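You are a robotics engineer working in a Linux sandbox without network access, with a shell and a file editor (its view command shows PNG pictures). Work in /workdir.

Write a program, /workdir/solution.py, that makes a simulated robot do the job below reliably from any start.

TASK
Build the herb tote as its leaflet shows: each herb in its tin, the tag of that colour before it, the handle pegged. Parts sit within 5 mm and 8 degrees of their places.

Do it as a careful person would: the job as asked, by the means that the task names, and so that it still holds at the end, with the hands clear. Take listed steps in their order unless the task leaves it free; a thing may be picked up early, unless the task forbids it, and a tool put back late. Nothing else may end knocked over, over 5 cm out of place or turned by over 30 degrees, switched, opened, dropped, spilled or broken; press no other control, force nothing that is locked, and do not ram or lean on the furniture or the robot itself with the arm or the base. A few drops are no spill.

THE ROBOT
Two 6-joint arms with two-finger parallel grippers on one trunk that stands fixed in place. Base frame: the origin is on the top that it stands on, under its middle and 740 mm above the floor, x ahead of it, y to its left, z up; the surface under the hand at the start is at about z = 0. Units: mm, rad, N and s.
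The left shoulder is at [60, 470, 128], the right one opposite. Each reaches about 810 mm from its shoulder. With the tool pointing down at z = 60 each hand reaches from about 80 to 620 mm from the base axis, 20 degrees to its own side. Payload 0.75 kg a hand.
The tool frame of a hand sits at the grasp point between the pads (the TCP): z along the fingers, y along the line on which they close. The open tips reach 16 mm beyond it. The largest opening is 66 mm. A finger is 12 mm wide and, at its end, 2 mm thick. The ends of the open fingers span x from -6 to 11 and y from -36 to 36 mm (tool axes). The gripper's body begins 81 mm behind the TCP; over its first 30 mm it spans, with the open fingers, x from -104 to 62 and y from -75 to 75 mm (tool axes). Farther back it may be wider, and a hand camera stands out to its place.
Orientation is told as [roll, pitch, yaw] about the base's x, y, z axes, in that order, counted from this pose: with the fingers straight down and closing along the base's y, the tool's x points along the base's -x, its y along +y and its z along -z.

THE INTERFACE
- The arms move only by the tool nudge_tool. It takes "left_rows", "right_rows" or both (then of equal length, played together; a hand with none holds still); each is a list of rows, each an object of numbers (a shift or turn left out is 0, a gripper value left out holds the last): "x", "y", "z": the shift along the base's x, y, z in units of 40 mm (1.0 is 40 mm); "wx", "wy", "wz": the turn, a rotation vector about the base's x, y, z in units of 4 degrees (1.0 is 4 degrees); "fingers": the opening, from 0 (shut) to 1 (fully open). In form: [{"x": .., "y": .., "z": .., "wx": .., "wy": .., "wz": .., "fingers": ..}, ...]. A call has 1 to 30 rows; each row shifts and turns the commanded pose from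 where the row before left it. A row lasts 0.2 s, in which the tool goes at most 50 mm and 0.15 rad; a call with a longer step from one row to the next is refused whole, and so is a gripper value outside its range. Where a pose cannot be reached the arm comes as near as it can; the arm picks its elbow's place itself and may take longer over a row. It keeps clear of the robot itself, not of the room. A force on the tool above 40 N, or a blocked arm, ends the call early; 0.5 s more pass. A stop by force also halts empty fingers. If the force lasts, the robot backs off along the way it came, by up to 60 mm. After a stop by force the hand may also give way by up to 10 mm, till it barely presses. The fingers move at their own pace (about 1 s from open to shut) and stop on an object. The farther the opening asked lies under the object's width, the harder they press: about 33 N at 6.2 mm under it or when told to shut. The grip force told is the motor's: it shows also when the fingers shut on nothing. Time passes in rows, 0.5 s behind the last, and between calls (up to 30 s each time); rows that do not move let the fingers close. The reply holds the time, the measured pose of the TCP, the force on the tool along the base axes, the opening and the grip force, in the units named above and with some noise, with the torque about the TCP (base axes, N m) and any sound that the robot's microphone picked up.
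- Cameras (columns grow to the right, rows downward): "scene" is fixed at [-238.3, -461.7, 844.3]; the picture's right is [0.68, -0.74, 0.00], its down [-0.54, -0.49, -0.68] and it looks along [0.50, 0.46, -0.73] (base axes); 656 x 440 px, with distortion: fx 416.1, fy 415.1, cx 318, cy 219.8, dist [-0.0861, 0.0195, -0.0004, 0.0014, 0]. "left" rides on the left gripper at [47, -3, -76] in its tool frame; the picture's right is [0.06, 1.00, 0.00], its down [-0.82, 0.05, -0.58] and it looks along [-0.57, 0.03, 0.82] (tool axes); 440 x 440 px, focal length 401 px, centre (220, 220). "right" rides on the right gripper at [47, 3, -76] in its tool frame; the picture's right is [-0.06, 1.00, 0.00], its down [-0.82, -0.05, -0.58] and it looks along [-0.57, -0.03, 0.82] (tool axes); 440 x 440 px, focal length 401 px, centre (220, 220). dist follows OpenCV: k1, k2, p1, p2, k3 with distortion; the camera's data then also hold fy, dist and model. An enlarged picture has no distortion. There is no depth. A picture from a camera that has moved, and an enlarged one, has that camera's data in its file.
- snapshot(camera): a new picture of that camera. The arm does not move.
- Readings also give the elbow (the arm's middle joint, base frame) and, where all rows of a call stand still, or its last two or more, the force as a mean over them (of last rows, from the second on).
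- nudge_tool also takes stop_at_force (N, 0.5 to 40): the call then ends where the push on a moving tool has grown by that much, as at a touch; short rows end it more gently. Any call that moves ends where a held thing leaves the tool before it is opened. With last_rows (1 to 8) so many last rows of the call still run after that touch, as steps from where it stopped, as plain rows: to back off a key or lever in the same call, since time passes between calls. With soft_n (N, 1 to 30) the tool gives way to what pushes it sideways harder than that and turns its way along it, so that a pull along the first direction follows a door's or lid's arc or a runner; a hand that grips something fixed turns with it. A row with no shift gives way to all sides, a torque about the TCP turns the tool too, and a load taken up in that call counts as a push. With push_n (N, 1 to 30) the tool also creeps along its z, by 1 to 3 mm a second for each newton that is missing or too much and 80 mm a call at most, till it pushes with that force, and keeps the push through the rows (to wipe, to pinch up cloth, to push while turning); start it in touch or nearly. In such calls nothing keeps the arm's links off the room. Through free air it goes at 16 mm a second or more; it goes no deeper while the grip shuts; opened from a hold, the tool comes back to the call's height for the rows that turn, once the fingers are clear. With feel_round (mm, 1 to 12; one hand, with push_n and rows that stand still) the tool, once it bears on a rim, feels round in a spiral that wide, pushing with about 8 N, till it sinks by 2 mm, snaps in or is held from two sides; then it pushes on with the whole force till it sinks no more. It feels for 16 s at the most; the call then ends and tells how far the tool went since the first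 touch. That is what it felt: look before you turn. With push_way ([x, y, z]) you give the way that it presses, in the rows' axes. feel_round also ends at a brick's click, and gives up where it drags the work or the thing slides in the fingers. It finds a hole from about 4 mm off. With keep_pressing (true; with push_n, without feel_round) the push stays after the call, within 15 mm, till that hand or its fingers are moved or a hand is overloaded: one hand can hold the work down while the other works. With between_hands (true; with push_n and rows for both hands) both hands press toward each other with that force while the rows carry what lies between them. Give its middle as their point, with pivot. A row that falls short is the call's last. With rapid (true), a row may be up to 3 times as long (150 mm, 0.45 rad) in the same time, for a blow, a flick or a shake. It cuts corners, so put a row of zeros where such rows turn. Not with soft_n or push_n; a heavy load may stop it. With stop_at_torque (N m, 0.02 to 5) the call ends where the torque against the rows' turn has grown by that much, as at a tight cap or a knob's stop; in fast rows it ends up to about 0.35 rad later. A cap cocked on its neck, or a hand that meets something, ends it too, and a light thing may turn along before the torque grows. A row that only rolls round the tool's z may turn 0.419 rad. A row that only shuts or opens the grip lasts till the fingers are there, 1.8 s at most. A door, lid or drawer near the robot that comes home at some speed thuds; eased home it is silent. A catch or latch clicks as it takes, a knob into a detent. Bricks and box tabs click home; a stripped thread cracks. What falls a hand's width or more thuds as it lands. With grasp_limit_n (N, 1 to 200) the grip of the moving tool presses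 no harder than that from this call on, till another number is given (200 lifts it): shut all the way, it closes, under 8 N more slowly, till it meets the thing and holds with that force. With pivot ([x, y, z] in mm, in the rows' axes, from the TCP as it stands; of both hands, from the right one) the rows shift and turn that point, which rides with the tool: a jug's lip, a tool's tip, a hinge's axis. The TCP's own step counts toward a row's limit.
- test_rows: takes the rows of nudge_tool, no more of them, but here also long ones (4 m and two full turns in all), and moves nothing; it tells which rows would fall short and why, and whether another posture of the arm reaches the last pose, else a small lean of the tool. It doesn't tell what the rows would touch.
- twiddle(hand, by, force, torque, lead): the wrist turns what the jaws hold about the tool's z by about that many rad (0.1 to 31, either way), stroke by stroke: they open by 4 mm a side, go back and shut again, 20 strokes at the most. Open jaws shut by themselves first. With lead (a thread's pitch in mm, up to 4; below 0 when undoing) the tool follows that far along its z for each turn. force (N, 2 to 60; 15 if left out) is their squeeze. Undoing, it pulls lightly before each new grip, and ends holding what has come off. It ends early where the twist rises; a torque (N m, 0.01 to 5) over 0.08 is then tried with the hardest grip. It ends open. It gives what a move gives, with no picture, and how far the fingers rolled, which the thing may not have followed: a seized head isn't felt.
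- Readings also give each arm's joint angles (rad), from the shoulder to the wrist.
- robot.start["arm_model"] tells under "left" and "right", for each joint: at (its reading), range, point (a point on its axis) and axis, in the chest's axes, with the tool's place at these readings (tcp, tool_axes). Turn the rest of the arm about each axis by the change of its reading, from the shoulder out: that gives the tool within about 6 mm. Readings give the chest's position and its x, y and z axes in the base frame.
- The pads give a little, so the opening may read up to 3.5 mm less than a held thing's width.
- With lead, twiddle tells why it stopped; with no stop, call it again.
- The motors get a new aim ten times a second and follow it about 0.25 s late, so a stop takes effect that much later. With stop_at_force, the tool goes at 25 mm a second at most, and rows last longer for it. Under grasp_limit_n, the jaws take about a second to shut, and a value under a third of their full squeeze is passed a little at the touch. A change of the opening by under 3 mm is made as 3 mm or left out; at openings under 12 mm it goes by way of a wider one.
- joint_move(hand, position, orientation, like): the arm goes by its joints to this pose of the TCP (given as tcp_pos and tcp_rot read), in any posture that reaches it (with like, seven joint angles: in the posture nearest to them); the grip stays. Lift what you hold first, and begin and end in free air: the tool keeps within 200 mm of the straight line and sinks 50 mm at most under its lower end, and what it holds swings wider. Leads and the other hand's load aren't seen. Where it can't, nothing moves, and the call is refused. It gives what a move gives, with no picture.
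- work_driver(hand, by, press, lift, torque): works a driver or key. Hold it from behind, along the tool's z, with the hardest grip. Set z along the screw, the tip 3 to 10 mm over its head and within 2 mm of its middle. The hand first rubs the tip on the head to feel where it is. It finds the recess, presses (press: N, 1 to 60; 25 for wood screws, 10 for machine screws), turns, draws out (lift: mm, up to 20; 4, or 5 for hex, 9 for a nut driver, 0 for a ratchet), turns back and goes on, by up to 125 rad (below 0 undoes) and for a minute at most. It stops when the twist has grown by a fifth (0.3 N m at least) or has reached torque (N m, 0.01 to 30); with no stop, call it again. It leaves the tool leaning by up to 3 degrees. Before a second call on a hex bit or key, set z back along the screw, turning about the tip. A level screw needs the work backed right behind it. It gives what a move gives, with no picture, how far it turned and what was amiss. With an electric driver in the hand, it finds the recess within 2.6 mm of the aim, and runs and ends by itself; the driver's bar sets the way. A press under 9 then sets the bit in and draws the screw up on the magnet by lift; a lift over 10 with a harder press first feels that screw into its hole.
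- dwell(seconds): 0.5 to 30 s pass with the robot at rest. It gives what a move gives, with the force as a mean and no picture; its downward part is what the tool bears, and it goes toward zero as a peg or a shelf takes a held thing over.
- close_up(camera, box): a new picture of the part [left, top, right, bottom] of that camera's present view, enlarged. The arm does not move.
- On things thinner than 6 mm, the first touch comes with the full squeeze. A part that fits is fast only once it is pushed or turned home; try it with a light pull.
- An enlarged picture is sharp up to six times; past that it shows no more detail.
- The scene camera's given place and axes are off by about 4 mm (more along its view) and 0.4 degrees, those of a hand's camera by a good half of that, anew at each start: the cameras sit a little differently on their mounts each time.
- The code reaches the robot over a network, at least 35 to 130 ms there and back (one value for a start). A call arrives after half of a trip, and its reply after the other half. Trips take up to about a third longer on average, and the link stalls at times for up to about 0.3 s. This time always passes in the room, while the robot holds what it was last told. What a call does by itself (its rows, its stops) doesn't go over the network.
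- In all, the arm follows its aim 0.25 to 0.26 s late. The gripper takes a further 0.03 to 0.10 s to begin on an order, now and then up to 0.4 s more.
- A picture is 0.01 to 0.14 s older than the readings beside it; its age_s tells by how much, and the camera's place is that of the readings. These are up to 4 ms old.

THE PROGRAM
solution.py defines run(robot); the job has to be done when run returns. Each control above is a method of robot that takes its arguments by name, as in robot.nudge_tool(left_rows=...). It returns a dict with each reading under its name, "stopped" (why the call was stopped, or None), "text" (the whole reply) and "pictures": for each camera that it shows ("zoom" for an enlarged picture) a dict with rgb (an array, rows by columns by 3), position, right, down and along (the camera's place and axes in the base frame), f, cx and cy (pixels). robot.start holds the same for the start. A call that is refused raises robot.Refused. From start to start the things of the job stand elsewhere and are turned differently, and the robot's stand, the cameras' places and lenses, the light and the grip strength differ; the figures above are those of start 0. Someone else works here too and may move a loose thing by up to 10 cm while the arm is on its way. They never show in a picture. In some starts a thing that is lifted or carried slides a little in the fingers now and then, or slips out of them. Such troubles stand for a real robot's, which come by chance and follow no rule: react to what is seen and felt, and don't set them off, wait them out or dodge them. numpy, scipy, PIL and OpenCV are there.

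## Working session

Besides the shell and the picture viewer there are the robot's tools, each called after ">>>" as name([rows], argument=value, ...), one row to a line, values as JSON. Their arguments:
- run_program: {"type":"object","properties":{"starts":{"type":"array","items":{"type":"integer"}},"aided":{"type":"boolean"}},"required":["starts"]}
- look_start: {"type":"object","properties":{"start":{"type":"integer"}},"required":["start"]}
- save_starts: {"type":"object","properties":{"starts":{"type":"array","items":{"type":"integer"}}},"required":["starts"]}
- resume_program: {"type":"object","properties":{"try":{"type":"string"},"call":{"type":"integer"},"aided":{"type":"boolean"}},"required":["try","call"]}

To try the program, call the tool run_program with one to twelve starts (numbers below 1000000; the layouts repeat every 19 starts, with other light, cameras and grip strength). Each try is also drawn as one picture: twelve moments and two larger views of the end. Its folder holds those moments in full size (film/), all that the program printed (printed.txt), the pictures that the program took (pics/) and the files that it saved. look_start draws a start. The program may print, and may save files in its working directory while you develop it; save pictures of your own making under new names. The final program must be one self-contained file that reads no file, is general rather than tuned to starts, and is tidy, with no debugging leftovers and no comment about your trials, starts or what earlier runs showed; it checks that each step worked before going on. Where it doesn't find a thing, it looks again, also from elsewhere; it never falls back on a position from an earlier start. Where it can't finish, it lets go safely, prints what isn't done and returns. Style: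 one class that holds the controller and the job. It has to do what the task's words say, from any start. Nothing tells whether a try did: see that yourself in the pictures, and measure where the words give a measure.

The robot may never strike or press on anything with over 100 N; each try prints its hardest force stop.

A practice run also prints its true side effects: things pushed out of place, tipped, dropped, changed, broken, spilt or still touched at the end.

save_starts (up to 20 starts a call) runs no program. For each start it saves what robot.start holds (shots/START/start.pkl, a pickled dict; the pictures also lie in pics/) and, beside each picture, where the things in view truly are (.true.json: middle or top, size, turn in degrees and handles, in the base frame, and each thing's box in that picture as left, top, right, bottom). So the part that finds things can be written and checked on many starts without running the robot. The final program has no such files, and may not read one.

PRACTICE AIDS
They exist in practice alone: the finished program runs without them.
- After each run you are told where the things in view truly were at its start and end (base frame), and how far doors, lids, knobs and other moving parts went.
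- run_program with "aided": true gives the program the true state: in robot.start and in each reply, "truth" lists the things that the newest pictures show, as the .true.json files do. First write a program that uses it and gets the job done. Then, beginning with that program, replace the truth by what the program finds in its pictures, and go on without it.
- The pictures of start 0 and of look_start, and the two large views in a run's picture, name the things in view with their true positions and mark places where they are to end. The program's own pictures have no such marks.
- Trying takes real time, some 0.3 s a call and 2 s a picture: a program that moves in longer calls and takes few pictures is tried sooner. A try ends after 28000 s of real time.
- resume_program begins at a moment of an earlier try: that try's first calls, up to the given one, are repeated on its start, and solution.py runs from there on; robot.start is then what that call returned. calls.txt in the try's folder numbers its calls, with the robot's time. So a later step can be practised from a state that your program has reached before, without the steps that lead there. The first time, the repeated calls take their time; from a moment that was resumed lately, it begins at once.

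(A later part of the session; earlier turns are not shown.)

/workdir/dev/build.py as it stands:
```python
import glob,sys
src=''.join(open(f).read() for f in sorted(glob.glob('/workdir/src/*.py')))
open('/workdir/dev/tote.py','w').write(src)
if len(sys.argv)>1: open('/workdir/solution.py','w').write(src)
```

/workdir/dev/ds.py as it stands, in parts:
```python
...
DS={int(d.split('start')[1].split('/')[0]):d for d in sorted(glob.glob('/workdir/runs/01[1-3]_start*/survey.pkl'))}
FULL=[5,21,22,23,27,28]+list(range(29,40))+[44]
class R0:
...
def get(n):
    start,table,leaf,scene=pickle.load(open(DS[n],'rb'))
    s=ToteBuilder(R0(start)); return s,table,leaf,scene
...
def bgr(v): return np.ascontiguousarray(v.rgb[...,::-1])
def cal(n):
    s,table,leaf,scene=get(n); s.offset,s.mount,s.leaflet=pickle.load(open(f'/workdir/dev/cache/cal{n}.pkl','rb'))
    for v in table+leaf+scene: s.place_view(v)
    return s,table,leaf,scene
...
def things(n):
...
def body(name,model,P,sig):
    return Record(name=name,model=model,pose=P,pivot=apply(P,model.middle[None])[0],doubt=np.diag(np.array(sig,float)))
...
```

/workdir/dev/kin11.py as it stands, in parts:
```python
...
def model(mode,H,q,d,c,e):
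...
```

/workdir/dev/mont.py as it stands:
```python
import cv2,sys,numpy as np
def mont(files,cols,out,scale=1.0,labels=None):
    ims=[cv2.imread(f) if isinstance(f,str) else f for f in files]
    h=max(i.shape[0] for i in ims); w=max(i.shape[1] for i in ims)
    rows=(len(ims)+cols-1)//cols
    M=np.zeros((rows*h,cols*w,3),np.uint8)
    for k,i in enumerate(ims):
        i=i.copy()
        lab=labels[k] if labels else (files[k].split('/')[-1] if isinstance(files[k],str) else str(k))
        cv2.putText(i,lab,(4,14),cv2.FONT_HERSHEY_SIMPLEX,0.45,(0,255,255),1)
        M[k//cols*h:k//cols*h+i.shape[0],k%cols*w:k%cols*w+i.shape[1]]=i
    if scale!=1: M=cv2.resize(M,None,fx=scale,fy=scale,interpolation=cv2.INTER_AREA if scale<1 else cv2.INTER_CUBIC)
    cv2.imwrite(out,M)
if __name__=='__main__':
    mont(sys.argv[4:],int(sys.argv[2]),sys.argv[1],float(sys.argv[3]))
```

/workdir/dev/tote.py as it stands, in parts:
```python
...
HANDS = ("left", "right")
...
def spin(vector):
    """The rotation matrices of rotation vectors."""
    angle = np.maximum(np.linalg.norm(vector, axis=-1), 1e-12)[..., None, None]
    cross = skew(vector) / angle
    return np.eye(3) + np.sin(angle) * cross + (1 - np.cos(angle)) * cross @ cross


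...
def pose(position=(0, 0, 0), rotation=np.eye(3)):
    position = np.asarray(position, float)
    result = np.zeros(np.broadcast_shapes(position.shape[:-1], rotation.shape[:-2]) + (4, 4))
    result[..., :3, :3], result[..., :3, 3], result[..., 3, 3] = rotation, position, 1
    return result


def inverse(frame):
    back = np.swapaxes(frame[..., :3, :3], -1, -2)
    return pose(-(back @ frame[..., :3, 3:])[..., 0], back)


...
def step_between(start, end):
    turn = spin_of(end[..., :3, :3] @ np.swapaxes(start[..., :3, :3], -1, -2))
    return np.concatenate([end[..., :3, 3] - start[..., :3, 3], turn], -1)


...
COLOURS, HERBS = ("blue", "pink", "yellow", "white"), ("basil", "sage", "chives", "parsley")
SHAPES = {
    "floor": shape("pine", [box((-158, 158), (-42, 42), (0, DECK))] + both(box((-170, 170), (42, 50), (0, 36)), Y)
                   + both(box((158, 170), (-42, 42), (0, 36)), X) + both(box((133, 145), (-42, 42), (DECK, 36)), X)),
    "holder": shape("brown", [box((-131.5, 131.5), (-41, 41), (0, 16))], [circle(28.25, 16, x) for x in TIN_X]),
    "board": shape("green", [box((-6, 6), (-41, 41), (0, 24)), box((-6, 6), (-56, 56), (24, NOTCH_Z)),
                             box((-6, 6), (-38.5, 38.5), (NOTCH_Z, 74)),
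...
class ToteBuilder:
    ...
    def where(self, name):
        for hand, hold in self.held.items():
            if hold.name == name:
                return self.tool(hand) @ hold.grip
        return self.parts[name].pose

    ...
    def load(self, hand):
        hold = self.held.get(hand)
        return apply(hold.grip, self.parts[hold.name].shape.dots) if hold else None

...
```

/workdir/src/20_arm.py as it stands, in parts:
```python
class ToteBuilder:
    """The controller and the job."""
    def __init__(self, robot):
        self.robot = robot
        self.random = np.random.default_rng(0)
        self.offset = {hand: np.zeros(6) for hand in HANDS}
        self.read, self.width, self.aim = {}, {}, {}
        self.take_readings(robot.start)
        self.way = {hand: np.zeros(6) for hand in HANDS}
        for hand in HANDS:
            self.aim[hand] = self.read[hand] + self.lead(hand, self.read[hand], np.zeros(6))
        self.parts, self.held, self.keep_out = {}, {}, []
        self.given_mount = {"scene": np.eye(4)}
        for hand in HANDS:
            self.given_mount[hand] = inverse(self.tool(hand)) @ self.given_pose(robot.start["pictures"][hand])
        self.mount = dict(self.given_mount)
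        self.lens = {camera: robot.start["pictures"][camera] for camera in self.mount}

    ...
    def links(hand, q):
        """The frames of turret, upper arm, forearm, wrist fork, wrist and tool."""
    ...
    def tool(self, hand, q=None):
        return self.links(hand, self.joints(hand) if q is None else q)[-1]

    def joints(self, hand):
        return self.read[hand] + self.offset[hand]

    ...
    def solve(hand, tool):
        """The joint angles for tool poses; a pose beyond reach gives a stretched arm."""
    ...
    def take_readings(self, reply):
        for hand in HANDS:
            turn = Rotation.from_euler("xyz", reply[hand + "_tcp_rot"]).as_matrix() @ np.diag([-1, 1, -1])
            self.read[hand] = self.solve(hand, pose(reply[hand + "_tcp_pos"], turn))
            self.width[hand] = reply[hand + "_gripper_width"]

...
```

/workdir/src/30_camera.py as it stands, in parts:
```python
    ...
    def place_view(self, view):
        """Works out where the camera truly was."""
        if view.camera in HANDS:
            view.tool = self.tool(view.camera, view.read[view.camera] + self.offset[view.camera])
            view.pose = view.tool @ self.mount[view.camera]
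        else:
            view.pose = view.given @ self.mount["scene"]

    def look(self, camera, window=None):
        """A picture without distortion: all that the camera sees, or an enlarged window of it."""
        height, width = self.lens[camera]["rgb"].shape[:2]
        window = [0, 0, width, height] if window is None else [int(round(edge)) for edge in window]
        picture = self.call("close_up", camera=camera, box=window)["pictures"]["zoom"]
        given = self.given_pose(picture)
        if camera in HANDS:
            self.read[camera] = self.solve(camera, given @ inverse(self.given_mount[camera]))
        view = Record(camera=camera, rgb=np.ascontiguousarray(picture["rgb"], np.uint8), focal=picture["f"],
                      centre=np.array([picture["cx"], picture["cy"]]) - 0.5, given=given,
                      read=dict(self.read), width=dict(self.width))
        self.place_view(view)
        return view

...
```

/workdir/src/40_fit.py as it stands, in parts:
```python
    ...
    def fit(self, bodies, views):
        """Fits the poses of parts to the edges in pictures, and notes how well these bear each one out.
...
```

```bash
cd /workdir; cat src/35_survey.py src/40_fit.py; cat dev/ds.py dev/cal4.py dev/f1.py
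```

```text
    # ---------------------------------------------------------------- first look and calibration

    def rest(self, hand):
        return self.travel(hand, REST[hand])

    def survey(self):
        """Pictures of the whole table and of the leaflet, taken from above all that may stand there."""
        for hand in HANDS:
            raised = self.joints(hand) + np.outer(np.arange(0.1, 0.7, 0.05), [0, -1, 0.1, 0, 0.4, 0])
            high = self.tool(hand, raised)[:, 2, 3] > 335
            self.follow(hand, [raised[high.argmax() if high.any() else -1]], opening=FULL_OPENING)
        self.keep_out = [convex(box((370, 900), (-1200, 1200), (0, 285))),
                         convex(box((-100, 900), (-1200, 1200), (0, 175)))]
        for hand in HANDS:
            self.rest(hand)
        table, leaflet = [], []
        for hand in HANDS:
            world, balls = self.obstacles(hand), self.hand_balls(FULL_OPENING)
            for spot in SURVEY * [1, SIDE[hand], 1, 1, SIDE[hand]]:
                q = self.aiming(hand, spot[:3], np.r_[spot[3:], 0], np.radians(np.arange(-180, 180, 10)))
                q = q[(self.leeway(hand, q) > 0.03) & (self.clearance(hand, q, world, balls) > 15)]
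                if len(q) and self.travel(hand, q[np.argmin(np.abs(q - self.joints(hand)) @ SWING)]):
                    table.append(self.look(hand))
            for q in self.leaflet_postures(hand, world, balls):
                if self.travel(hand, q):
                    leaflet.append(self.look(hand, (45, 45, 395, 395)))
            self.rest(hand)
        self.keep_out = []
        return table, leaflet

    def leaflet_postures(self, hand, world, balls, count=10):
        """Postures, as unlike as can be, in which the hand's camera faces the leaflet."""
        eyes = self.random.uniform((100, -450, 280), (560, 500, 620), (9000, 3))
        away = np.linalg.norm(eyes - LEAFLET_ZONE, axis=1)
        eyes = eyes[(away > 330) & (away < 560) & (unit(eyes - LEAFLET_ZONE) @ LEAFLET_FACING > 0.68)]
        q = self.aiming(hand, eyes, LEAFLET_ZONE, self.random.uniform(-np.pi, np.pi, len(eyes)))
        q = q[(self.leeway(hand, q) > 0.08) & (q[:, 4] > 0.6) & (q[:, 2] < 2.35)][:500]
        q = q[self.clearance(hand, q, world, balls) > 20]
        chosen = [q[0]]
        while len(chosen) <= count:
            distance = np.linalg.norm((q[:, None] - chosen) * [1.5, 1.5, 1.2, 1, 1.2, 0.6], axis=-1)
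            chosen.append(q[distance.min(1).argmax()])
        chosen, tour = chosen[1:], [self.joints(hand)]
        while chosen:
            tour.append(chosen.pop(np.argmin(np.abs(chosen - tour[-1]) @ SWING)))
        return tour[1:]

    def scene_pictures(self):
        """The table as the fixed camera sees it, in enlarged windows."""
        patch = box((-165, 165), (-125, 125), (0, 60))
        views = [self.look_at("scene", patch + (x, y, 0)) for x in (190, 520) for y in range(-400, 700, 250)]
        return [view for view in views if view]


    def leaflet_matches(self, views):
        """Spots of the leaflet's print that show in two pictures: both pictures' numbers, both pixels."""
        sift, matcher, rows = cv2.SIFT_create(900), cv2.BFMatcher(), []
        found = [sift.detectAndCompute(cv2.cvtColor(view.rgb, cv2.COLOR_RGB2GRAY), None) for view in views]
        for a, b in itertools.combinations([k for k, (spots, _) in enumerate(found) if len(spots) > 30], 2):
            pixels = np.array([found[a][0][best.queryIdx].pt + found[b][0][best.trainIdx].pt
                               for best, second in matcher.knnMatch(found[a][1], found[b][1], k=2)
                               if best.distance < 0.75 * second.distance])
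            if len(pixels) >= 25:
                agree = np.flatnonzero(cv2.findHomography(pixels[:, :2], pixels[:, 2:], cv2.RANSAC, 1.2)[1])
                if len(agree) >= 20:
                    rows += [np.r_[a, b, pair - 0.25] for pair in pixels[self.random.permutation(agree)[:25]]]
        return np.array(rows).reshape(-1, 6)

    def calibrate(self, views):
        """Finds the joints' offsets, the cameras' mounts and the leaflet, from pictures of its flat print."""
        matches = self.leaflet_matches(views)
        if len(matches) < 500:
            return False
        first, second = matches[:, :2].T.astype(int)
        focal, centre = np.array([[view.focal] for view in views]), np.array([view.centre for view in views])
        sights = np.c_[(matches[:, 2:4] - centre[first]) / focal[first], np.ones(len(first))]
        on_hand = np.repeat([4.0, 0.004], 3)
        spread = np.r_[np.full(12, 0.03), on_hand, on_hand, 1.7 * on_hand, 200, 0.5, 0.5, np.full(3 * len(views), 0.002)]

        def misses(scaled):
            values = scaled * spread
            self.offset = dict(zip(HANDS, values[:12].reshape(2, 6)))
            for camera, step in zip(HANDS + ("scene",), values[12:30].reshape(3, 6)):
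                self.mount[camera] = moved(self.given_mount[camera], step)
            for view in views:
                self.place_view(view)
            frames = np.array([view.pose for view in views])
            eyes, axes = frames[:, :3, 3], spin(values[33:].reshape(-1, 3)) @ frames[:, :3, :3]
            facing = spin(np.r_[0, values[31:33]]) @ LEAFLET_FACING
            rays = np.einsum("nij,nj->ni", axes[first], sights)
            depth = ((LEAFLET_ZONE - eyes[first]) @ facing + values[30]) / (rays @ facing)
            spots = eyes[first] + rays * depth[:, None]
            local = np.einsum("nji,nj->ni", axes[second], spots - eyes[second])
            pixels = local[:, :2] / local[:, 2:] * focal[second] + centre[second]
            return np.r_[(pixels - matches[:, 4:]).ravel() / 0.8, scaled], spots, facing

        scaled = np.zeros(len(spread))
        for turn in range(6):
            miss = misses(scaled)[0]
            slope = np.array([misses(scaled + 1e-4 * along)[0] - miss for along in np.eye(len(scaled))]) / 1e-4
            weight = np.where(np.arange(len(miss)) < 2 * len(matches), 1 / (1 + (turn > 2) * miss ** 2 / 4), 1)
            scaled = scaled - np.linalg.solve((slope * weight) @ slope.T, slope @ (weight * miss))
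        miss, spots, facing = misses(scaled)
        across = unit(np.cross(Z, facing))
        up = np.cross(facing, across)
        foot = spots.mean(0) - up * spots[:, 2].mean() / up[2]
        foot += across * np.percentile((spots - foot) @ across, (0.3, 99.7)).mean()
        sheet = foot + box((-222, 222), (0, 303), (2,)) @ np.array([across, up, facing])
        self.leaflet = convex(np.vstack([sheet, sheet[1::2] * [1, 1, 0] - 60 * facing * [1, 1, 0]]))
        return np.median(np.abs(miss)) < 1

    # ---------------------------------------------------------------- measuring parts by their edges

    def blockers(self, view, without=()):
        """All that may stand between a camera and what it looks at."""
        arms = [entry for hand in HANDS
                for entry in self.arm_solids(hand, view.read[hand] + self.offset[hand], view.width[hand])]
        world = gather(arms + self.fixed_solids() + self.part_solids(without) + [("room", np.eye(4), self.leaflet)])
        world.planes[(world.planes @ np.r_[view.pose[:3, 3], 1]).max(1) < 12, :, 3] = 1e6
        return world

    @staticmethod
    def tones(view):
        """The picture as logarithms of brightness and of two colour ratios."""
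        if not hasattr(view, "tones"):
            red, green, blue = np.moveaxis(np.log(view.rgb + np.float32(12)), -1, 0)
            view.tones = np.stack([(red + 2 * green + blue) / 4, red - green, blue - green], -1)
        return view.tones

    def edge_marks(self, model, frame, view, world, reach):
        """For points on a part's edges: where across them, within reach, the picture changes, and how much."""
        eye = apply(inverse(frame), view.pose[None, :3, 3])[0]
        edges, (z, radius) = [model.edges], model.outline.T
        for side in (1, -1):
            angle = np.arctan2(eye[1], eye[0]) + side * np.arccos(np.minimum(radius / np.hypot(*eye[:2]), 1))
            edges.append(np.c_[radius * np.cos(angle), radius * np.sin(angle), z, np.outer(np.ones(len(z)), Z)])
        edges = np.vstack(edges)
        points, along = apply(frame, edges[:, :3]), edges[:, 3:] @ frame[:3, :3].T
        pixels, sight = self.project(view, points), points - view.pose[:3, 3]
        across = np.cross(unit(sight), along)
        seen = np.flatnonzero(((pixels > 3) & (pixels < np.array(view.rgb.shape[1::-1]) - 4)).all(1)
                              & (np.linalg.norm(across, axis=1) > 0.3) & (sight @ view.pose[:3, 2] > 40))
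        itself = gather([(None, frame, solid) for solid in model.solids])
        seen = seen[~hidden(itself, view.pose[:3, 3], points[seen], 1.2 if len(z) else 0.3)]
        seen = seen[~hidden(world, view.pose[:3, 3], points[seen], 0.3)]
        if len(seen) < 4:
            return None
        points, along, across = points[seen], along[seen], unit(across[seen])
        grain = np.median(np.linalg.norm(sight[seen], axis=1)) / view.focal
        step = max(reach / 24, 0.5 * grain)
        half = max(round(reach / step), 4) + 3
        offsets = np.arange(-half, half + 1) * step
        picture = cv2.GaussianBlur(self.tones(view), (0, 0), max(0.6, 0.8 * step / grain))
        spots = self.project(view, points[:, None, None] + offsets[:, None, None] * across[:, None, None]
                             + np.array([[-1.2], [0], [1.2]]) * along[:, None, None]).astype(np.float32)
        profile = cv2.remap(picture, spots.reshape(len(points), -1, 2), None, cv2.INTER_LINEAR,
                            borderMode=cv2.BORDER_REPLICATE).reshape(len(points), -1, 3, 3).mean(2)
        change = np.linalg.norm((profile[:, 4:] - profile[:, :-4]) * (1, 1.3, 1.3), axis=-1)
        before, here, after = change[:, :-2], change[:, 1:-1], change[:, 2:]
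        strength = np.where((here > before) & (here >= after), here ** 2 / (here ** 2 + 0.06 ** 2), 0)
        strength *= np.sqrt(here / (here + 0.15))
        places = offsets[3:-3] + step * (after - before) / np.maximum(2 * (2 * here - before - after), 1e-6)
        best = np.argsort(-strength, axis=1)[:, :6]
        return Record(points=points, across=across, grain=np.full(len(points), grain),
                      places=np.take_along_axis(places, best, 1), strength=np.take_along_axis(strength, best, 1),
                      turns=np.cross(sight[seen], across) @ view.pose[:3, :2])

    @staticmethod
    def mark_fit(marks, shifts, blur):
        """How well each of an edge point's marks agrees with that point shifted across its edge."""
        width = np.hypot(blur, 0.8 * marks.grain)[:, None]
        return marks.strength * np.exp(-0.5 * ((marks.places - shifts[..., None]) / width) ** 2)

    def best_shift(self, marks, slopes, reach):
        """Tries many poses, given in units of their doubt, for the one that meets the most edges."""
        chosen = self.random.permutation(len(slopes))[:500]
        marks, slopes = Record(**{key: value[chosen] for key, value in vars(marks).items()}), slopes[chosen]
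        grid = np.linspace(-1.5 * reach, 1.5 * reach, 121)
        tries = self.random.normal(size=(2000, slopes.shape[1])) * np.linspace(0, 1.3, 2000)[:, None]
        scale = np.sqrt((slopes ** 2).mean(0)) + 1e-6
        for blur in np.geomspace(max(reach / 7, 0.7), 0.7, 4):
            table = self.mark_fit(marks, grid[:, None], blur).max(-1)
            table[[0, -1]] = table.mean(0)
            cells = np.clip((tries @ slopes.T - grid[0]) / (grid[1] - grid[0]) + 0.5, 0, 120).astype(np.int16)
            score = table[cells, np.arange(len(slopes))].mean(1) - 0.004 * (tries ** 2).sum(1)
            leaders = tries[np.argsort(-score)[:30]]
            shake = self.random.normal(size=(900, len(scale))) * np.minimum(0.45 * blur / scale, 0.5)
            tries = np.vstack([leaders, np.tile(leaders, (30, 1)) + shake])
        return leaders[0]

    def fit(self, bodies, views):
        """Fits the poses of parts to the edges in pictures, and notes how well these bear each one out.

        A body has a model, a pose, a name, and its doubt: a pivot and a 6 x 6 matrix of likely steps about it.
        """
        worlds = [[self.blockers(view, [body.name]) for view in views] for body in bodies]
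        count, views = 6 * len(bodies), [Record(**{**vars(view), "tones": self.tones(view)}) for view in views]
        starts, eyes = [body.pose for body in bodies], [view.pose for view in views]
        values = np.zeros(count + 2 * len(views))
        for stage in range(3):
            found, slopes, owner = [], [], []
            for b, body in enumerate(bodies):
                sweep = np.linalg.norm(body.doubt[:3]) + np.linalg.norm(body.doubt[3:]) * 0.3 * body.model.size.max()
                reach = np.clip(1.5 * sweep, 4, 25) if stage == 0 else 4.0 - stage
                own = []
                for v, view in enumerate(views):
                    marks = self.edge_marks(body.model, body.pose, view, worlds[b][v], reach)
                    if marks:
                        marks.slopes = np.zeros((len(marks.points), len(values)))
                        marks.slopes[:, 6 * b:6 * b + 6] = np.c_[
                            marks.across, np.cross(marks.points - body.pivot, marks.across)] @ body.doubt
                        marks.slopes[:, count + 2 * v:count + 2 * v + 2] = -AIM_DOUBT * marks.turns
                        marks.view = np.full(len(marks.points), v)
                        own.append(marks)
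                body.support, body.seen = 0.0, 0
                if own:
                    own = joined(own)
                    own.body, own.shift = np.full(len(own.points), b), np.zeros(len(own.points))
                    if stage == 0:
                        values[6 * b:6 * b + 6] = self.best_shift(own, own.slopes[:, 6 * b:6 * b + 6], reach)
                    found.append(own)
            if not found:
                return
            marks, origin = joined(found), values * (stage > 0)
            for blur in ((1.2, 0.9), (0.9, 0.7, 0.5, 0.5), (0.5, 0.4, 0.4))[stage]:
                agreement = self.mark_fit(marks, marks.slopes @ (values - origin), blur)
                wanted = np.take_along_axis(marks.places, agreement.argmax(1)[:, None], 1)[:, 0]
                weighted = marks.slopes.T * agreement.max(1) / (0.7 ** 2 + (2 * marks.grain) ** 2)
                certainty = weighted @ marks.slopes + np.eye(len(values))
                values = np.linalg.solve(certainty, weighted @ (wanted + marks.slopes @ origin))
            for b, body in enumerate(bodies):
                body.pose = moved(pose(body.pivot), body.doubt @ values[6 * b:6 * b + 6]) @ pose(-body.pivot) @ starts[b]
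            for v, view in enumerate(views):
                view.pose = eyes[v] @ pose(rotation=spin(np.r_[AIM_DOUBT * values[count + 2 * v:count + 2 * v + 2], 0]))
        agreement = self.mark_fit(marks, marks.slopes @ (values - origin), 0.5).max(1)
        for b, body in enumerate(bodies):
            if (marks.body == b).any():
                body.support, body.seen = agreement[marks.body == b].mean(), (marks.body == b).sum()
        return Record(marks=marks, views=views, agreement=agreement, covariance=np.linalg.inv(certainty))
import sys,glob,pickle,json,time; sys.path.insert(0,'/workdir/dev')
from tote import *
from mont import mont
DS={int(d.split('start')[1].split('/')[0]):d for d in sorted(glob.glob('/workdir/runs/01[1-3]_start*/survey.pkl'))}
FULL=[5,21,22,23,27,28]+list(range(29,40))+[44]
class R0:
    def __init__(s,start): s.start=start
def get(n):
    start,table,leaf,scene=pickle.load(open(DS[n],'rb'))
    s=ToteBuilder(R0(start)); return s,table,leaf,scene
def truth(n):
    T={}
    for f in glob.glob(f'/workdir/shots/{n%19}/pics/*.true.json'):
        for t in json.load(open(f))['things']: T[t['name']]=t
    return T
def bgr(v): return np.ascontiguousarray(v.rgb[...,::-1])
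def cal(n):
    s,table,leaf,scene=get(n); s.offset,s.mount,s.leaflet=pickle.load(open(f'/workdir/dev/cache/cal{n}.pkl','rb'))
    for v in table+leaf+scene: s.place_view(v)
    return s,table,leaf,scene
np.set_printoptions(precision=2,suppress=True,linewidth=220)
NAMES={'pine tote floor':'floor','four-hole tin holder':'holder','green end board':'board','pine slat':'slat','tote handle':'handle','red wooden peg':'peg','basil plug':'basil','purple sage plug':'sage','chive plug':'chives'}
def things(n):
    out=[]
    for f in sorted(glob.glob(f'/workdir/shots/{n%19}/pics/*.true.json')):
        for t in json.load(open(f))['things']:
            if not any(o['name']==t['name'] and o['centre']==t['centre'] for o in out): out.append(t)
    for t in out:
        t['kind']=NAMES.get(t['name'],t['name'].replace(' herb','').replace(' plug',''))
        if t['kind'] in SHAPES: R=about(Z,np.radians(t['yaw'])); t['pose']=pose(np.array(t['centre'])-R@SHAPES[t['kind']].middle,R)
    return out
def body(name,model,P,sig):
    return Record(name=name,model=model,pose=P,pivot=apply(P,model.middle[None])[0],doubt=np.diag(np.array(sig,float)))
def draw(res,k,scale=1,crop=True):
    v=res.views[k]; im=cv2.resize(bgr(v),None,fx=scale,fy=scale,interpolation=cv2.INTER_CUBIC); m=res.marks.view==k
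    px=(ToteBuilder.project(v,res.marks.points[m])+.5)*scale
    for p,a in zip(px,res.agreement[m]): cv2.circle(im,tuple(int(c) for c in p),1,(0,255,0) if a>.3 else (0,0,255),-1)
    return im
from ds import *
np.set_printoptions(precision=2,suppress=True,linewidth=220)
out=[]
for n in (FULL+[26])[int(sys.argv[1])::2]:
    s,table,leaf,scene=get(n); t=time.time(); ok=s.calibrate(leaf)
    for v in table+scene: s.place_view(v)
    pickle.dump((s.offset,s.mount,s.leaflet),open(f'/workdir/dev/cache/cal{n}.pkl','wb'))
    c=s.leaflet.corners
    print(n,ok,round(time.time()-t,1),np.degrees(np.r_[s.offset['left'],s.offset['right']]),c[:4].round(0).ravel())
    U,V=np.meshgrid(np.linspace(0,1,666),np.linspace(1,0,455)); Xw=c[0]+U[...,None]*(c[2]-c[0])+V[...,None]*(c[1]-c[0])
    st=[]
    for v in leaf[:-1]:
        uv=s.project(v,Xw).astype(np.float32); st.append(cv2.remap(bgr(v).astype(np.float32),uv[...,0],uv[...,1],cv2.INTER_CUBIC,borderValue=(np.nan,)*3))
    import warnings; warnings.simplefilter('ignore')
    cv2.imwrite(f'/tmp/leaf{n}.png',np.nan_to_num(np.nanmedian(st,0)).clip(0,255).astype(np.uint8))
from ds import *
for n in map(int,sys.argv[1:]):
    s,table,leaf,scene=cal(n); T=[t for t in things(n) if 'pose' in t and t['tilt']<2 and 'tag' not in t['kind']]
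    for k,t in enumerate(T): s.parts[k]=Record(shape=SHAPES[t['kind']],pose=t['pose'])
    for k,t in enumerate(T):
        line=f"{n} {t['kind']:10s} {str(t['centre']):24s}"
        for cam,V in (('L',[v for v in table if v.camera=='left']),('R',[v for v in table if v.camera=='right']),('S',scene)):
            b=body(k,SHAPES[t['kind']],t['pose'],[5,5,3 if cam!='S' else .1,.005,.005,.015]); t0=time.time(); r=s.fit([b],V)
            d=step_between(t['pose']@pose(b.model.middle),b.pose@pose(b.model.middle))
            line+=f" |{cam} {d[0]:5.1f}{d[1]:5.1f}{d[2]:5.1f} s{b.support:.2f} n{b.seen:4d} t{time.time()-t0:.1f}" if b.seen else ' |'+' '*34
        print(line)
```

```bash
cd /workdir; cp -r src /tmp/src_ctx3; python3 - <<'E'
import re
p='src/20_arm.py'; s=open(p).read()
s=s.replace("""        self.offset = {hand: np.zeros(6) for hand in HANDS}
        self.read, self.width, self.aim = {}, {}, {}
""","""        self.offset = {hand: np.zeros(6) for hand in HANDS}
        self.shift = {hand: np.zeros(3) for hand in HANDS}
        self.told, self.read, self.width, self.aim = {}, {}, {}, {}
""")
s=s.replace("""            self.read[hand] = self.solve(hand, pose(reply[hand + "_tcp_pos"], turn))
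""","""            self.told[hand] = pose(reply[hand + "_tcp_pos"], turn)
            self.read[hand] = self.motors(hand, self.told[hand])
""")
s=s.replace("""    def joints(self, hand):
""","""    def motors(self, hand, told):
        return self.solve(hand, pose(self.shift[hand]) @ told)

    def joints(self, hand):
""")
open(p,'w').write(s)
p='src/30_camera.py'; s=open(p).read()
s=s.replace("""        if view.camera in HANDS:
            view.tool = self.tool(view.camera, view.read[view.camera] + self.offset[view.camera])
            view.pose = view.tool @ self.mount[view.camera]
        else:
            view.pose = view.given @ self.mount["scene"]
""","""        view.tool = view.given
        if view.camera in HANDS:
            view.tool = self.tool(view.camera, self.motors(view.camera, view.told[view.camera]) + self.offset[view.camera])
        view.pose = view.tool @ self.mount[view.camera]
""")
s=s.replace("""            self.read[camera] = self.solve(camera, given @ inverse(self.given_mount[camera]))
""","""            self.told[camera] = given @ inverse(self.given_mount[camera])
            self.read[camera] = self.motors(camera, self.told[camera])
""")
s=s.replace("read=dict(self.read)","told=dict(self.told)")
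open(p,'w').write(s)
p='src/40_fit.py'; s=open(p).read()
s=s.replace("view.read[hand] + self.offset[hand], view.width[hand])]","self.motors(hand, view.told[hand]) + self.offset[hand],\n                                             view.width[hand])]")
open(p,'w').write(s)
p='src/35_survey.py'; s=open(p).read()
s=s.replace("200, 0.5, 0.5, np.full(3 * len(views), 0.002)]","200, 0.5, 0.5,\n                       np.full(6, 8.0), np.full(3 * len(views), 0.002)]")
s=s.replace("""            for camera, step in zip(HANDS + ("scene",)""","""            self.shift = dict(zip(HANDS, values[33:39].reshape(2, 3)))
            for camera, step in zip(HANDS + ("scene",)""")
s=s.replace("spin(values[33:].reshape(-1, 3))","spin(values[39:].reshape(-1, 3))")
open(p,'w').write(s)
p='dev/ds.py'; s=open(p).read()
s=s.replace("    s=ToteBuilder(R0(start)); return","    s=ToteBuilder(R0(start)); old(table+leaf+scene); return")
s=s.replace("def get(n):","def old(V):\n    for v in V:\n        if v is not None and not hasattr(v,'told'): v.told={h:ToteBuilder.links(h,v.read[h])[-1] for h in HANDS}\ndef get(n):")
s=s.replace("s.offset,s.mount,s.leaflet=pickle","s.offset,s.shift,s.mount,s.leaflet=pickle")
open(p,'w').write(s)
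p='dev/cal4.py'; s=open(p).read()
s=s.replace("(s.offset,s.mount,s.leaflet)","(s.offset,s.shift,s.mount,s.leaflet)").replace("c[:4].round(0).ravel())","np.r_[s.shift['left'],s.shift['right']].round(1))")
s=s[:s.index("    U,V=")]
open(p,'w').write(s)
E
cat > dev/f2.py <<'E'
from ds import *
for n in FULL[int(sys.argv[1])::2]:
    s,table,leaf,scene=cal(n); T=[t for t in things(n) if 'pose' in t and t['tilt']<2 and 'tag' not in t['kind'] and t['kind'] not in HERBS]
    for k,t in enumerate(T): s.parts[k]=Record(shape=SHAPES[t['kind']],pose=t['pose'])
    line=f'{n:2d}'
    for cam,V in (('L',[v for v in table if v.camera=='left']),('R',[v for v in table if v.camera=='right']),('S',scene)):
        D=[]
        for k,t in enumerate(T):
            b=body(k,SHAPES[t['kind']],t['pose'],[5,5,3 if cam!='S' else .1,.005,.005,.015]); r=s.fit([b],V)
            d=step_between(t['pose']@pose(b.model.middle),b.pose@pose(b.model.middle))
            if b.seen>100 and b.support>.4: D.append(d[:3])
        D=np.reshape(D,(-1,3))
        line+=f" |{cam}{len(D):2d} "+(''.join(f'{x:5.1f}' for x in np.median(D,0))+' ±'+''.join(f'{x:4.1f}' for x in 1.48*np.median(np.abs(D-np.median(D,0)),0)) if len(D) else ' '*29)
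    print(line)
E
python3 dev/build.py; cd dev; export OMP_NUM_THREADS=1; (python3 cal4.py 0 > /tmp/c0.txt & python3 cal4.py 1 > /tmp/c1.txt; wait); cat /tmp/c0.txt /tmp/c1.txt | sort -n; (python3 f2.py 0 > /tmp/c0.txt & python3 f2.py 1 > /tmp/c1.txt; wait); cat /tmp/c0.txt /tmp/c1.txt | sort -n
```

```text
5 True 7.3 [-1.39  0.26 -0.49  3.22 -0.72  0.7  -0.57 -0.1   0.27  0.61 -2.82  3.2 ] [ 2.8 -1.  -3.  -6.6  0.9  0.2]
21 True 7.2 [-0.26 -0.03 -0.56  0.31 -0.36  0.95 -0.95 -0.47 -0.29  2.46 -0.79  2.54] [-1.6 -0.9  0.7 -4.4 -4.1  0.9]
22 True 6.2 [ 0.45 -0.05 -0.16 -1.05  0.51  0.02  1.    0.03 -0.08 -2.98 -2.73 -4.  ] [ 2.8 -0.8 -0.1 -6.4  0.8 -1.5]
23 True 7.1 [-0.54  0.28 -0.25  1.22 -0.27  0.92  0.79 -0.14  0.42 -3.37  1.63  2.82] [-4.9  1.3  0.6  2.3  7.4  0.9]
26 True 1.9 [-1.51  0.15 -0.35  5.4  -0.5   3.69  0.    0.    0.    0.    0.    0.  ] [ 5.7 -3.4  8.3  0.   0.   0. ]
27 True 6.2 [-0.04 -0.15 -0.19 -1.64  0.69  2.59 -2.27 -0.01 -0.01  4.55  2.95 -2.42] [ 1.6  1.2 -0.8  1.6 -3.9  0.8]
28 True 6.1 [-0.55  0.24 -0.23  0.91 -0.21  0.16 -1.58  0.27 -0.25  4.11 -0.65  0.75] [ 0.2 -0.  -0.4 -5.9 -1.8  2.9]
29 True 7.1 [ 1.41  0.57 -0.22 -3.29  0.68  3.33  0.09 -0.37  0.39  1.21 -0.51  4.06] [-3.2  2.  -0.5  1.4 -1.6 -1.1]
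30 True 7.1 [ 0.73  0.28 -0.34 -2.21  2.59 -0.43 -0.08  0.17  0.1  -0.18 -0.67  0.58] [ 9.6  1.6  1.5 -0.2  0.   0.2]
31 True 7.1 [-0.25 -0.47  0.41  0.12 -0.27  0.26  0.03  0.39 -0.31 -1.03  0.79 -1.69] [ 2.4  1.4 -3.4 -0.9  0.7 -5.1]
32 False 6.6 [ 2.96 -0.43 -0.64 -1.39  0.04  0.15  2.29  0.12  0.17 -0.83  0.79  3.67] [-24.5 -22.5  12.2  15.5 -21.8  23.3]
33 True 7.5 [-0.67 -0.04 -0.43  1.64  0.46 -0.45 -1.46  0.02 -0.49  4.06  0.03  0.15] [-0.4 -2.5 -2.3 -4.6 -5.4  0.5]
34 True 7.4 [-0.55 -0.19 -0.27  0.63 -1.    2.06  1.07 -0.22 -0.04 -4.3   0.73  2.44] [-1.8  0.2  1.4  0.6  3.   0.6]
35 True 7.5 [ 1.71 -0.02 -0.1  -4.17  1.04  3.35  1.11  0.2  -0.12 -2.71  0.23 -0.51] [ 1.7  3.6  2.9  4.   1.6 -0.6]
36 True 6.1 [-1.34  0.35 -0.56  1.34 -3.09  1.09 -1.24  0.24 -0.11  1.32  0.33 -0.1 ] [  7.3 -22.3 -13.    6.4 -23.5 -11. ]
37 True 6.0 [-0.67  0.48  0.19  1.7   3.2  -0.98  0.46  0.22  0.16 -1.98 -1.56 -1.2 ] [  6.9  -1.1   1.5 -11.1   2.7   3. ]
38 True 6.7 [-0.28  0.02 -0.33  0.03  1.94  4.47 -1.34 -0.02 -0.32  3.3   1.4  -2.45] [ 3.9  2.4 -2.8 -1.3 -0.4 -2. ]
39 True 7.5 [ 0.06 -0.13  0.02 -0.6  -1.06  1.27  0.73 -0.39 -0.09 -2.41  1.98 -4.14] [-2.   5.8  3.4  7.6  6.7  2.2]
44 False 6.4 [-1.99 -0.66  1.33  0.39  0.75  1.98 -1.18  0.18 -0.05 -0.07 -0.69 -2.6 ] [-46.2  10.3  65.4 -84.2   3.2  63.6]
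 5 |L10   5.2 -1.2 -1.5 ± 2.1 0.4 1.4 |R 6   4.1 -1.6 -1.0 ± 0.4 1.1 0.9 |S10   3.9 -3.2 -0.0 ± 1.2 2.2 0.0
21 |L10   1.9 -1.8  2.8 ± 0.2 0.2 0.4 |R 8   2.2 -2.4  3.1 ± 0.7 0.2 0.8 |S12   3.6 -2.5  0.0 ± 0.7 0.5 0.0
22 |L 9   2.5 -1.6 -0.3 ± 0.7 0.4 1.0 |R 6   3.0 -0.7 -1.5 ± 0.2 0.8 0.5 |S 8   3.6 -1.4 -0.0 ± 0.2 0.5 0.0
23 |L 9  -3.4  1.5 -0.5 ± 0.9 0.3 1.0 |R 5  -4.1  2.7  0.7 ± 0.5 0.6 0.3 |S11  -1.7  2.1 -0.0 ± 0.3 0.3 0.0
27 |L 9  -1.2 -2.4 -1.0 ± 1.0 1.1 1.7 |R 7  -3.9 -4.3 -2.1 ± 0.5 2.0 1.5 |S 9  -3.7 -2.8  0.0 ± 2.5 0.6 0.0
28 |L 8   1.9 -0.7 -0.9 ± 1.5 1.2 0.4 |R 5   0.4 -0.4 -0.1 ± 0.2 0.5 0.6 |S 9   1.2 -0.7 -0.0 ± 0.9 0.5 0.0
29 |L10  -2.4  1.8 -2.0 ± 1.4 0.8 1.5 |R 8  -0.2  1.4 -1.5 ± 1.0 0.8 1.5 |S10  -3.3  3.0 -0.0 ± 1.2 0.7 0.0
30 |L 9   2.1 -0.1 -0.3 ± 0.3 0.5 0.5 |R 8   1.7 -1.0 -0.6 ± 0.1 0.5 0.7 |S11   2.5 -1.1  0.0 ± 1.2 0.5 0.0
31 |L 9   0.5  0.2 -2.8 ± 0.3 0.8 2.4 |R 7  -1.5 -0.1 -2.6 ± 0.3 1.1 1.3 |S 9  -1.4 -4.1 -0.0 ± 0.7 0.8 0.0
32 |L 4   4.2  2.9  5.7 ± 1.1 3.5 1.3 |R 8  -0.2 -1.0  1.1 ± 6.7 3.3 3.3 |S 9   3.4  2.8  0.0 ± 6.1 3.6 0.0
33 |L 9  -0.6 -2.0 -0.4 ± 0.6 0.4 0.6 |R 7  -1.0 -2.8 -0.4 ± 0.3 0.7 0.4 |S10  -1.4 -2.6 -0.0 ± 0.7 0.5 0.0
34 |L 9   1.9 -2.8  2.5 ± 0.9 1.0 0.6 |R 7  -0.2 -0.3  1.6 ± 0.9 0.5 0.5 |S10   1.7 -1.2  0.0 ± 2.0 0.7 0.0
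35 |L11   0.1  3.5  2.2 ± 1.9 1.2 1.2 |R 6   0.0  3.2  0.5 ± 0.8 0.8 0.9 |S 8   0.9  0.9 -0.0 ± 0.7 0.2 0.0
36 |L 3   5.5 -1.2 -0.9 ± 1.5 0.0 0.7 |R 5  10.4 -1.0 -5.8 ± 0.7 3.9 2.2 |S 4   4.5 -0.5 -0.0 ± 0.6 4.6 0.0
37 |L 8  -4.8 -3.9 -1.6 ± 0.7 0.6 0.9 |R 7  -5.6 -0.3 -1.4 ± 0.6 0.3 0.9 |S 9  -2.2 -0.5 -0.0 ± 1.2 0.6 0.0
38 |L 7  -1.8  0.5 -2.6 ± 0.8 0.5 0.6 |R 7  -1.6 -0.6 -3.0 ± 1.0 0.9 1.2 |S10  -2.4 -0.8 -0.0 ± 1.5 0.9 0.0
39 |L 9   1.4  3.7  3.6 ± 0.7 0.1 0.2 |R 6   1.5  2.3  4.3 ± 0.2 0.6 0.3 |S10   2.2  4.5  0.0 ± 1.2 0.7 0.0
44 |L 2  -4.8  0.3  0.7 ± 1.9 3.7 2.1 |R 2  -4.5 -2.1  3.1 ±12.0 2.4 1.1 |S 2  -0.6  2.5 -0.0 ± 0.1 0.1 0.0
```

View /workdir/start0/pics/000_scene.png

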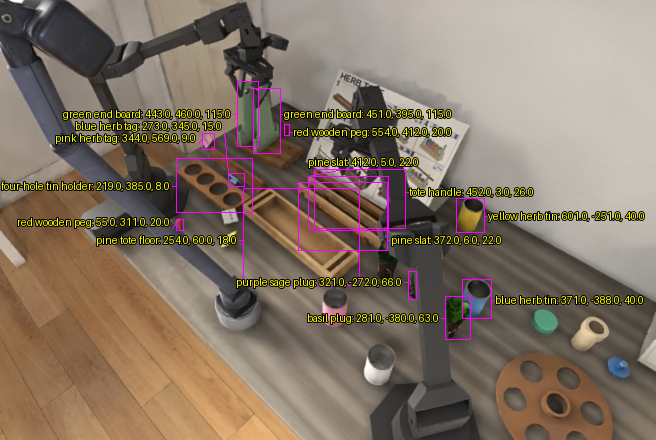

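```bash
cd /workdir/dev; cat > /tmp/t.py <<'E'
from ds import *
for n in (5,27,30,36,37,22):
    start=pickle.load(open(DS[n],'rb'))[0]; s=ToteBuilder(R0(start))
    for h in HANDS:
        q=np.delete(start[h+'_joint angles'],2)
        if h=='left': q=q*[-1,1,1,-1,1,-1]
        m=start['arm_model'][h]
        print(n,h,((q-s.read[h])*1000).round(1), np.array(start[h+'_elbow'])-s.links(h,s.read[h])[2][:3,3], np.array(m['tcp'])+[0,0,128]-s.links(h,np.delete([j['at'] for j in m['joints']],2)*([-1,1,1,-1,1,-1] if h=='left' else 1))[5][:3,3] if 'joints' in m else m.keys())
print(m)
E
PYTHONPATH=. python3 /tmp/t.py
```

```text
Traceback (most recent call last):
  File "/tmp/t.py", line 1, in <module>
    from ds import *
  File "/workdir/dev/ds.py", line 2, in <module>
    from tote import *
  File "/workdir/dev/tote.py", line 8, in <module>
    import cv2
ModuleNotFoundError: No module named 'cv2'
```

```bash
cd /workdir/dev; echo $PYTHONPATH; cp /tmp/t.py t.py; python3 t.py
```

```text
5 left [ 0.1 -0.3  1.2  1.4  1.1 -0. ] [0.34 0.49 0.42] dict_keys(['at', 'range', 'point', 'axis', 'slides', 'tcp', 'tool_axes'])
5 right [ 0.8  0.3 -0.9  0.1  1.   0.6] [ 0.46  0.05 -0.49] dict_keys(['at', 'range', 'point', 'axis', 'slides', 'tcp', 'tool_axes'])
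27 left [-0.6  1.9 -2.  -0.9  1.6  2.2] [ 0.3  -0.04 -0.23] dict_keys(['at', 'range', 'point', 'axis', 'slides', 'tcp', 'tool_axes'])
27 right [ 1.3 -1.   1.6 -0.2  0.1 -1.7] [-0.03  0.49  0.4 ] dict_keys(['at', 'range', 'point', 'axis', 'slides', 'tcp', 'tool_axes'])
30 left [ 1.2  1.2 -1.6 -1.5  0.3  0.3] [ 0.15  0.15 -0.18] dict_keys(['at', 'range', 'point', 'axis', 'slides', 'tcp', 'tool_axes'])
30 right [-0.9 -0.4  2.4  1.5  1.  -0.9] [ 0.06 -0.44  0.42] dict_keys(['at', 'range', 'point', 'axis', 'slides', 'tcp', 'tool_axes'])
36 left [ 1.2 -0.3  0.8 -1.2 -0.1  1.1] [-0.1   0.1   0.14] dict_keys(['at', 'range', 'point', 'axis', 'slides', 'tcp', 'tool_axes'])
36 right [-0.7  1.1  1.5  1.3  0.2 -0.7] [-0.42  0.66  0.31] dict_keys(['at', 'range', 'point', 'axis', 'slides', 'tcp', 'tool_axes'])
37 left [ 0.7 -0.6 -1.  -0.4  1.   0.5] [ 0.4  -0.41  0.17] dict_keys(['at', 'range', 'point', 'axis', 'slides', 'tcp', 'tool_axes'])
37 right [-0.2 -0.  -1.3  2.6 -0.5 -0.1] [0.29 0.35 0.13] dict_keys(['at', 'range', 'point', 'axis', 'slides', 'tcp', 'tool_axes'])
22 left [-1.   0.2 -0.3  0.5  2.  -1.1] [ 0.37 -0.35  0.31] dict_keys(['at', 'range', 'point', 'axis', 'slides', 'tcp', 'tool_axes'])
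22 right [ 0.5 -2.2  2.   0.7 -0.7 -1.5] [-0.3   0.01  0.02] dict_keys(['at', 'range', 'point', 'axis', 'slides', 'tcp', 'tool_axes'])
{'at': [0.91054, 0.29932, 0.0, 1.20567, 0.0014, 1.65248, 0.90565], 'range': [[-3.05433, 3.05433], [-1.81514, 1.22173], [0.0, 0.0], [0.03491, 3.10669], [-3.05433, 3.05433], [-1.8326, 2.19911], [-3.05433, 3.05433]], 'point': [[60.0, -470.0, -48.0], [60.0, -470.0, 0.0], [60.0, -470.0, 0.0], [149.2, -355.2, 269.1], [271.6, -197.6, 282.3], [332.8, -118.8, 288.9], [331.6, -120.0, 184.1]], 'axis': [[0.0, 0.0, 1.0], [-0.7898, 0.6134, 0.0], [0.0, 0.0, 0.0], [-0.7898, 0.6134, 0.0], [0.6121, 0.7881, 0.0658], [-0.7898, 0.6133, 0.0015], [-0.0109, -0.0116, -0.9999]], 'slides': [False, False, False, False, False, False, False], 'tcp': [330.7, -121.1, 89.2], 'tool_axes': [[-0.9999, -0.0041, 0.0101], [-0.0042, 0.9999, -0.0116], [-0.0101, -0.0116, -0.9999]]}
```

```bash
cd /workdir; python3 - <<'E'
p='src/35_survey.py'; s=open(p).read()
s=s.replace("for turn in range(6):","for turn in range(7):")
s=s.replace("""            weight = np.where(np.arange(len(miss)) < 2 * len(matches), 1 / (1 + (turn > 2) * miss ** 2 / 4), 1)
""","""            slope[33:39, :2 * len(matches)] *= turn > 2
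            weight = np.where(np.arange(len(miss)) < 2 * len(matches), 1 / (1 + (turn > 1) * miss ** 2 / 4), 1)
""")
s=s.replace("np.full(6, 8.0)","np.full(6, 5.0)").replace("(q[:, 2] < 2.35)","(np.abs(q[:, 2] - 1.55) < 0.8)")
open(p,'w').write(s)
E
python3 dev/build.py; cd dev; export OMP_NUM_THREADS=1; (python3 cal4.py 0 > /tmp/c0.txt & python3 cal4.py 1 > /tmp/c1.txt; wait); cat /tmp/c0.txt /tmp/c1.txt | sort -n | grep -E '^(32|36|44|37|27)'; (python3 f2.py 0 > /tmp/c0.txt & python3 f2.py 1 > /tmp/c1.txt; wait); cat /tmp/c0.txt /tmp/c1.txt | sort -n
```

```text
27 True 6.8 [-0.03 -0.15 -0.19 -1.64  0.69  2.59 -2.26 -0.01 -0.01  4.55  2.95 -2.42] [ 1.4  1.3 -0.8  1.5 -3.8  0.8]
32 True 7.8 [ 0.29 -0.19 -0.43 -1.48 -0.01 -0.    0.11 -0.28  0.39 -0.83  0.88  3.9 ] [-1.3 -0.6  1.9  3.7 -2.1  2.7]
36 True 7.1 [-0.95  0.24 -0.28  1.67 -3.11  0.93 -0.74  0.21 -0.11  1.33  0.36  0.03] [-3.8  1.3 -2.8  2.7  0.5 -1.7]
37 True 6.7 [-0.56  0.48  0.18  1.69  3.2  -0.97  0.58  0.22  0.15 -1.98 -1.55 -1.2 ] [ 6.6 -0.8  1.3 -9.5  2.9  2.7]
44 True 7.8 [-0.18 -0.3   0.59  0.72  1.15  2.29  0.06 -0.1  -0.11  0.   -0.44 -2.65] [ 4.9 -1.1  0.1 -2.5 -0.6 -0.2]
 5 |L10   5.3 -0.6 -1.4 ± 1.8 0.4 1.3 |R 6   4.2 -1.2 -0.7 ± 0.4 1.1 0.9 |S10   4.1 -3.2 -0.0 ± 0.6 1.5 0.0
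21 |L10   2.8 -0.9  2.4 ± 0.2 0.2 0.5 |R 8   3.1 -1.5  2.7 ± 0.6 0.4 0.9 |S12   4.0 -1.6  0.0 ± 0.6 0.5 0.0
22 |L 9   2.3 -1.0 -0.3 ± 1.0 0.3 1.0 |R 6   3.3 -0.2 -1.6 ± 0.4 1.0 0.5 |S 8   3.9 -1.0 -0.0 ± 0.2 0.6 0.0
23 |L 9  -2.6  0.6 -0.2 ± 1.2 0.4 1.0 |R 5  -3.7  1.9  0.9 ± 0.5 0.7 0.5 |S11  -1.0  1.4 -0.0 ± 0.8 0.4 0.0
27 |L 9  -1.4 -2.3 -1.0 ± 1.0 1.1 1.6 |R 7  -4.1 -4.4 -2.4 ± 0.4 1.5 1.6 |S 9  -3.9 -2.6  0.0 ± 2.4 0.6 0.0
28 |L 8   2.3 -0.2 -1.3 ± 1.2 1.0 0.4 |R 5   0.9  0.1 -0.5 ± 0.2 0.5 0.6 |S 9   1.2 -0.4 -0.0 ± 0.8 0.5 0.0
29 |L10  -2.4  1.5 -1.9 ± 1.2 0.6 1.5 |R 8  -0.2  1.2 -1.4 ± 1.0 0.6 1.5 |S10  -3.3  2.9 -0.0 ± 0.8 0.6 0.0
30 |L 9   1.5  0.4 -0.2 ± 0.2 0.5 0.4 |R 8   1.2 -0.6 -0.5 ± 0.1 0.3 0.7 |S11   2.2 -0.9  0.0 ± 1.2 0.6 0.0
31 |L 9  -0.1 -0.1 -1.3 ± 0.5 0.8 1.8 |R 7  -1.8 -0.4 -1.8 ± 0.2 0.3 1.4 |S 9  -1.5 -3.0 -0.0 ± 0.3 0.9 0.0
32 |L 9   1.7 -3.2  3.1 ± 0.7 0.3 0.8 |R 7   1.8 -2.1  1.2 ± 0.8 0.5 0.2 |S11   1.9 -0.3 -0.0 ± 0.3 0.4 0.0
33 |L 9   0.0 -1.1 -0.5 ± 0.5 0.3 0.6 |R 7  -0.6 -1.9 -0.4 ± 0.3 0.6 0.5 |S10  -1.0 -1.7 -0.0 ± 0.6 0.5 0.0
34 |L 9   2.1 -3.1  2.5 ± 0.9 1.1 0.6 |R 7   0.0 -0.6  1.6 ± 0.9 0.5 0.4 |S10   1.9 -1.4  0.0 ± 2.1 0.6 0.0
35 |L11  -0.3  3.0  2.1 ± 1.6 0.9 1.2 |R 6  -0.4  2.4  0.5 ± 0.8 0.6 1.0 |S 8   0.5  0.5 -0.0 ± 0.5 0.2 0.0
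36 |L 9   5.8  1.0 -4.5 ± 1.7 0.4 1.0 |R 8   4.5 -0.4 -3.4 ± 1.4 0.7 1.0 |S11   4.0 -0.6 -0.0 ± 2.1 0.9 0.0
37 |L 8  -4.2 -3.0 -1.6 ± 0.7 0.5 0.9 |R 7  -4.9  0.4 -1.5 ± 0.4 0.2 1.0 |S 9  -1.3  0.3 -0.0 ± 0.6 0.8 0.0
38 |L 7  -1.9  0.7 -2.3 ± 0.8 0.5 0.6 |R 7  -1.7 -0.4 -2.8 ± 1.0 0.9 1.1 |S10  -2.3 -0.4 -0.0 ± 1.4 0.8 0.0
39 |L 9   1.9  2.2  3.7 ± 1.1 0.0 0.2 |R 6   1.3  1.3  4.2 ± 0.2 0.4 0.2 |S10   2.2  3.3  0.0 ± 1.4 0.8 0.0
44 |L 9  -1.0 -0.3 -1.1 ± 0.6 0.4 1.0 |R 9   0.2  0.4 -0.8 ± 0.2 0.4 0.5 |S10  -0.1 -0.8 -0.0 ± 0.2 0.4 0.0
```

```bash
cd /workdir/dev
cat r2.py; cat > t.py <<'E'
from ds import *
C=pickle.load(open('../runs/017_start21/close.pkl','rb'))
print({k:len(v) for k,v in C.items()})
ims=[bgr(v) for k in ('white','blue','yellow') for v in C[k][:6] if v is not None]
mont(ims,6,'/workdir/view/a.png',0.6)
E
python3 t.py; cat mont.py | head -20
```

```text
from ds import *
from rect import hcat,vcat
def rectv(v,o,ex,ey,u0,u1,v0,v1,s,grid=10,gamma=.8):
    U,V=np.meshgrid(u0+np.arange(int((u1-u0)*s))/s,v1-np.arange(int((v1-v0)*s))/s)
    Xw=np.array(o,float)+U[...,None]*np.array(ex,float)+V[...,None]*np.array(ey,float)
    uv=ToteBuilder.project(v,Xw).astype(np.float32); out=cv2.remap(bgr(v),uv[...,0],uv[...,1],cv2.INTER_CUBIC)
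    out=(255*(out/255)**gamma).astype(np.uint8); g=out.copy()
    for u in np.arange(np.ceil(u0/grid)*grid,u1,grid): x=int(round((u-u0)*s)); cv2.line(g,(x,0),(x,len(g)),(255,255,0),1)
    for w in np.arange(np.ceil(v0/grid)*grid,v1,grid): y=int(round((v1-w)*s)); cv2.line(g,(0,y),(g.shape[1],y),(255,255,0),1)
    out=cv2.addWeighted(out,.75,g,.25,0); k=1 if grid*s>=28 else 2
    for u in np.arange(np.ceil(u0/grid/k)*grid*k,u1,grid*k): cv2.putText(out,'%g'%u,(int((u-u0)*s)-8,len(g)-3),0,.35,(0,255,255))
    for w in np.arange(np.ceil(v0/grid/k)*grid*k,v1,grid*k): cv2.putText(out,'%g'%w,(0,int((v1-w)*s)+4),0,.35,(0,255,255))
    return out
def side(v,p,r,z0,z1,s):
    d=unit((np.array(p,float)-v.pose[:3,3])*[1,1,0]); return rectv(v,p,np.cross(d,Z),Z,-r,r,z0,z1,s)
{'white': 3, 'blue': 3, 'yellow': 6, 'pink': 0, 'peg': 2, 'stand': 3, 'rail': 3, 'rack': 3, 'tin': 3, 'rack2': 3, 'chive': 3, 'basil': 2, 'parsley': 3, 'sage': 2}
import cv2,sys,numpy as np
def mont(files,cols,out,scale=1.0,labels=None):
    ims=[cv2.imread(f) if isinstance(f,str) else f for f in files]
    h=max(i.shape[0] for i in ims); w=max(i.shape[1] for i in ims)
    rows=(len(ims)+cols-1)//cols
    M=np.zeros((rows*h,cols*w,3),np.uint8)
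    for k,i in enumerate(ims):
        i=i.copy()
        lab=labels[k] if labels else (files[k].split('/')[-1] if isinstance(files[k],str) else str(k))
        cv2.putText(i,lab,(4,14),cv2.FONT_HERSHEY_SIMPLEX,0.45,(0,255,255),1)
        M[k//cols*h:k//cols*h+i.shape[0],k%cols*w:k%cols*w+i.shape[1]]=i
    if scale!=1: M=cv2.resize(M,None,fx=scale,fy=scale,interpolation=cv2.INTER_AREA if scale<1 else cv2.INTER_CUBIC)
    cv2.imwrite(out,M)
if __name__=='__main__':
    mont(sys.argv[4:],int(sys.argv[2]),sys.argv[1],float(sys.argv[3]))
```

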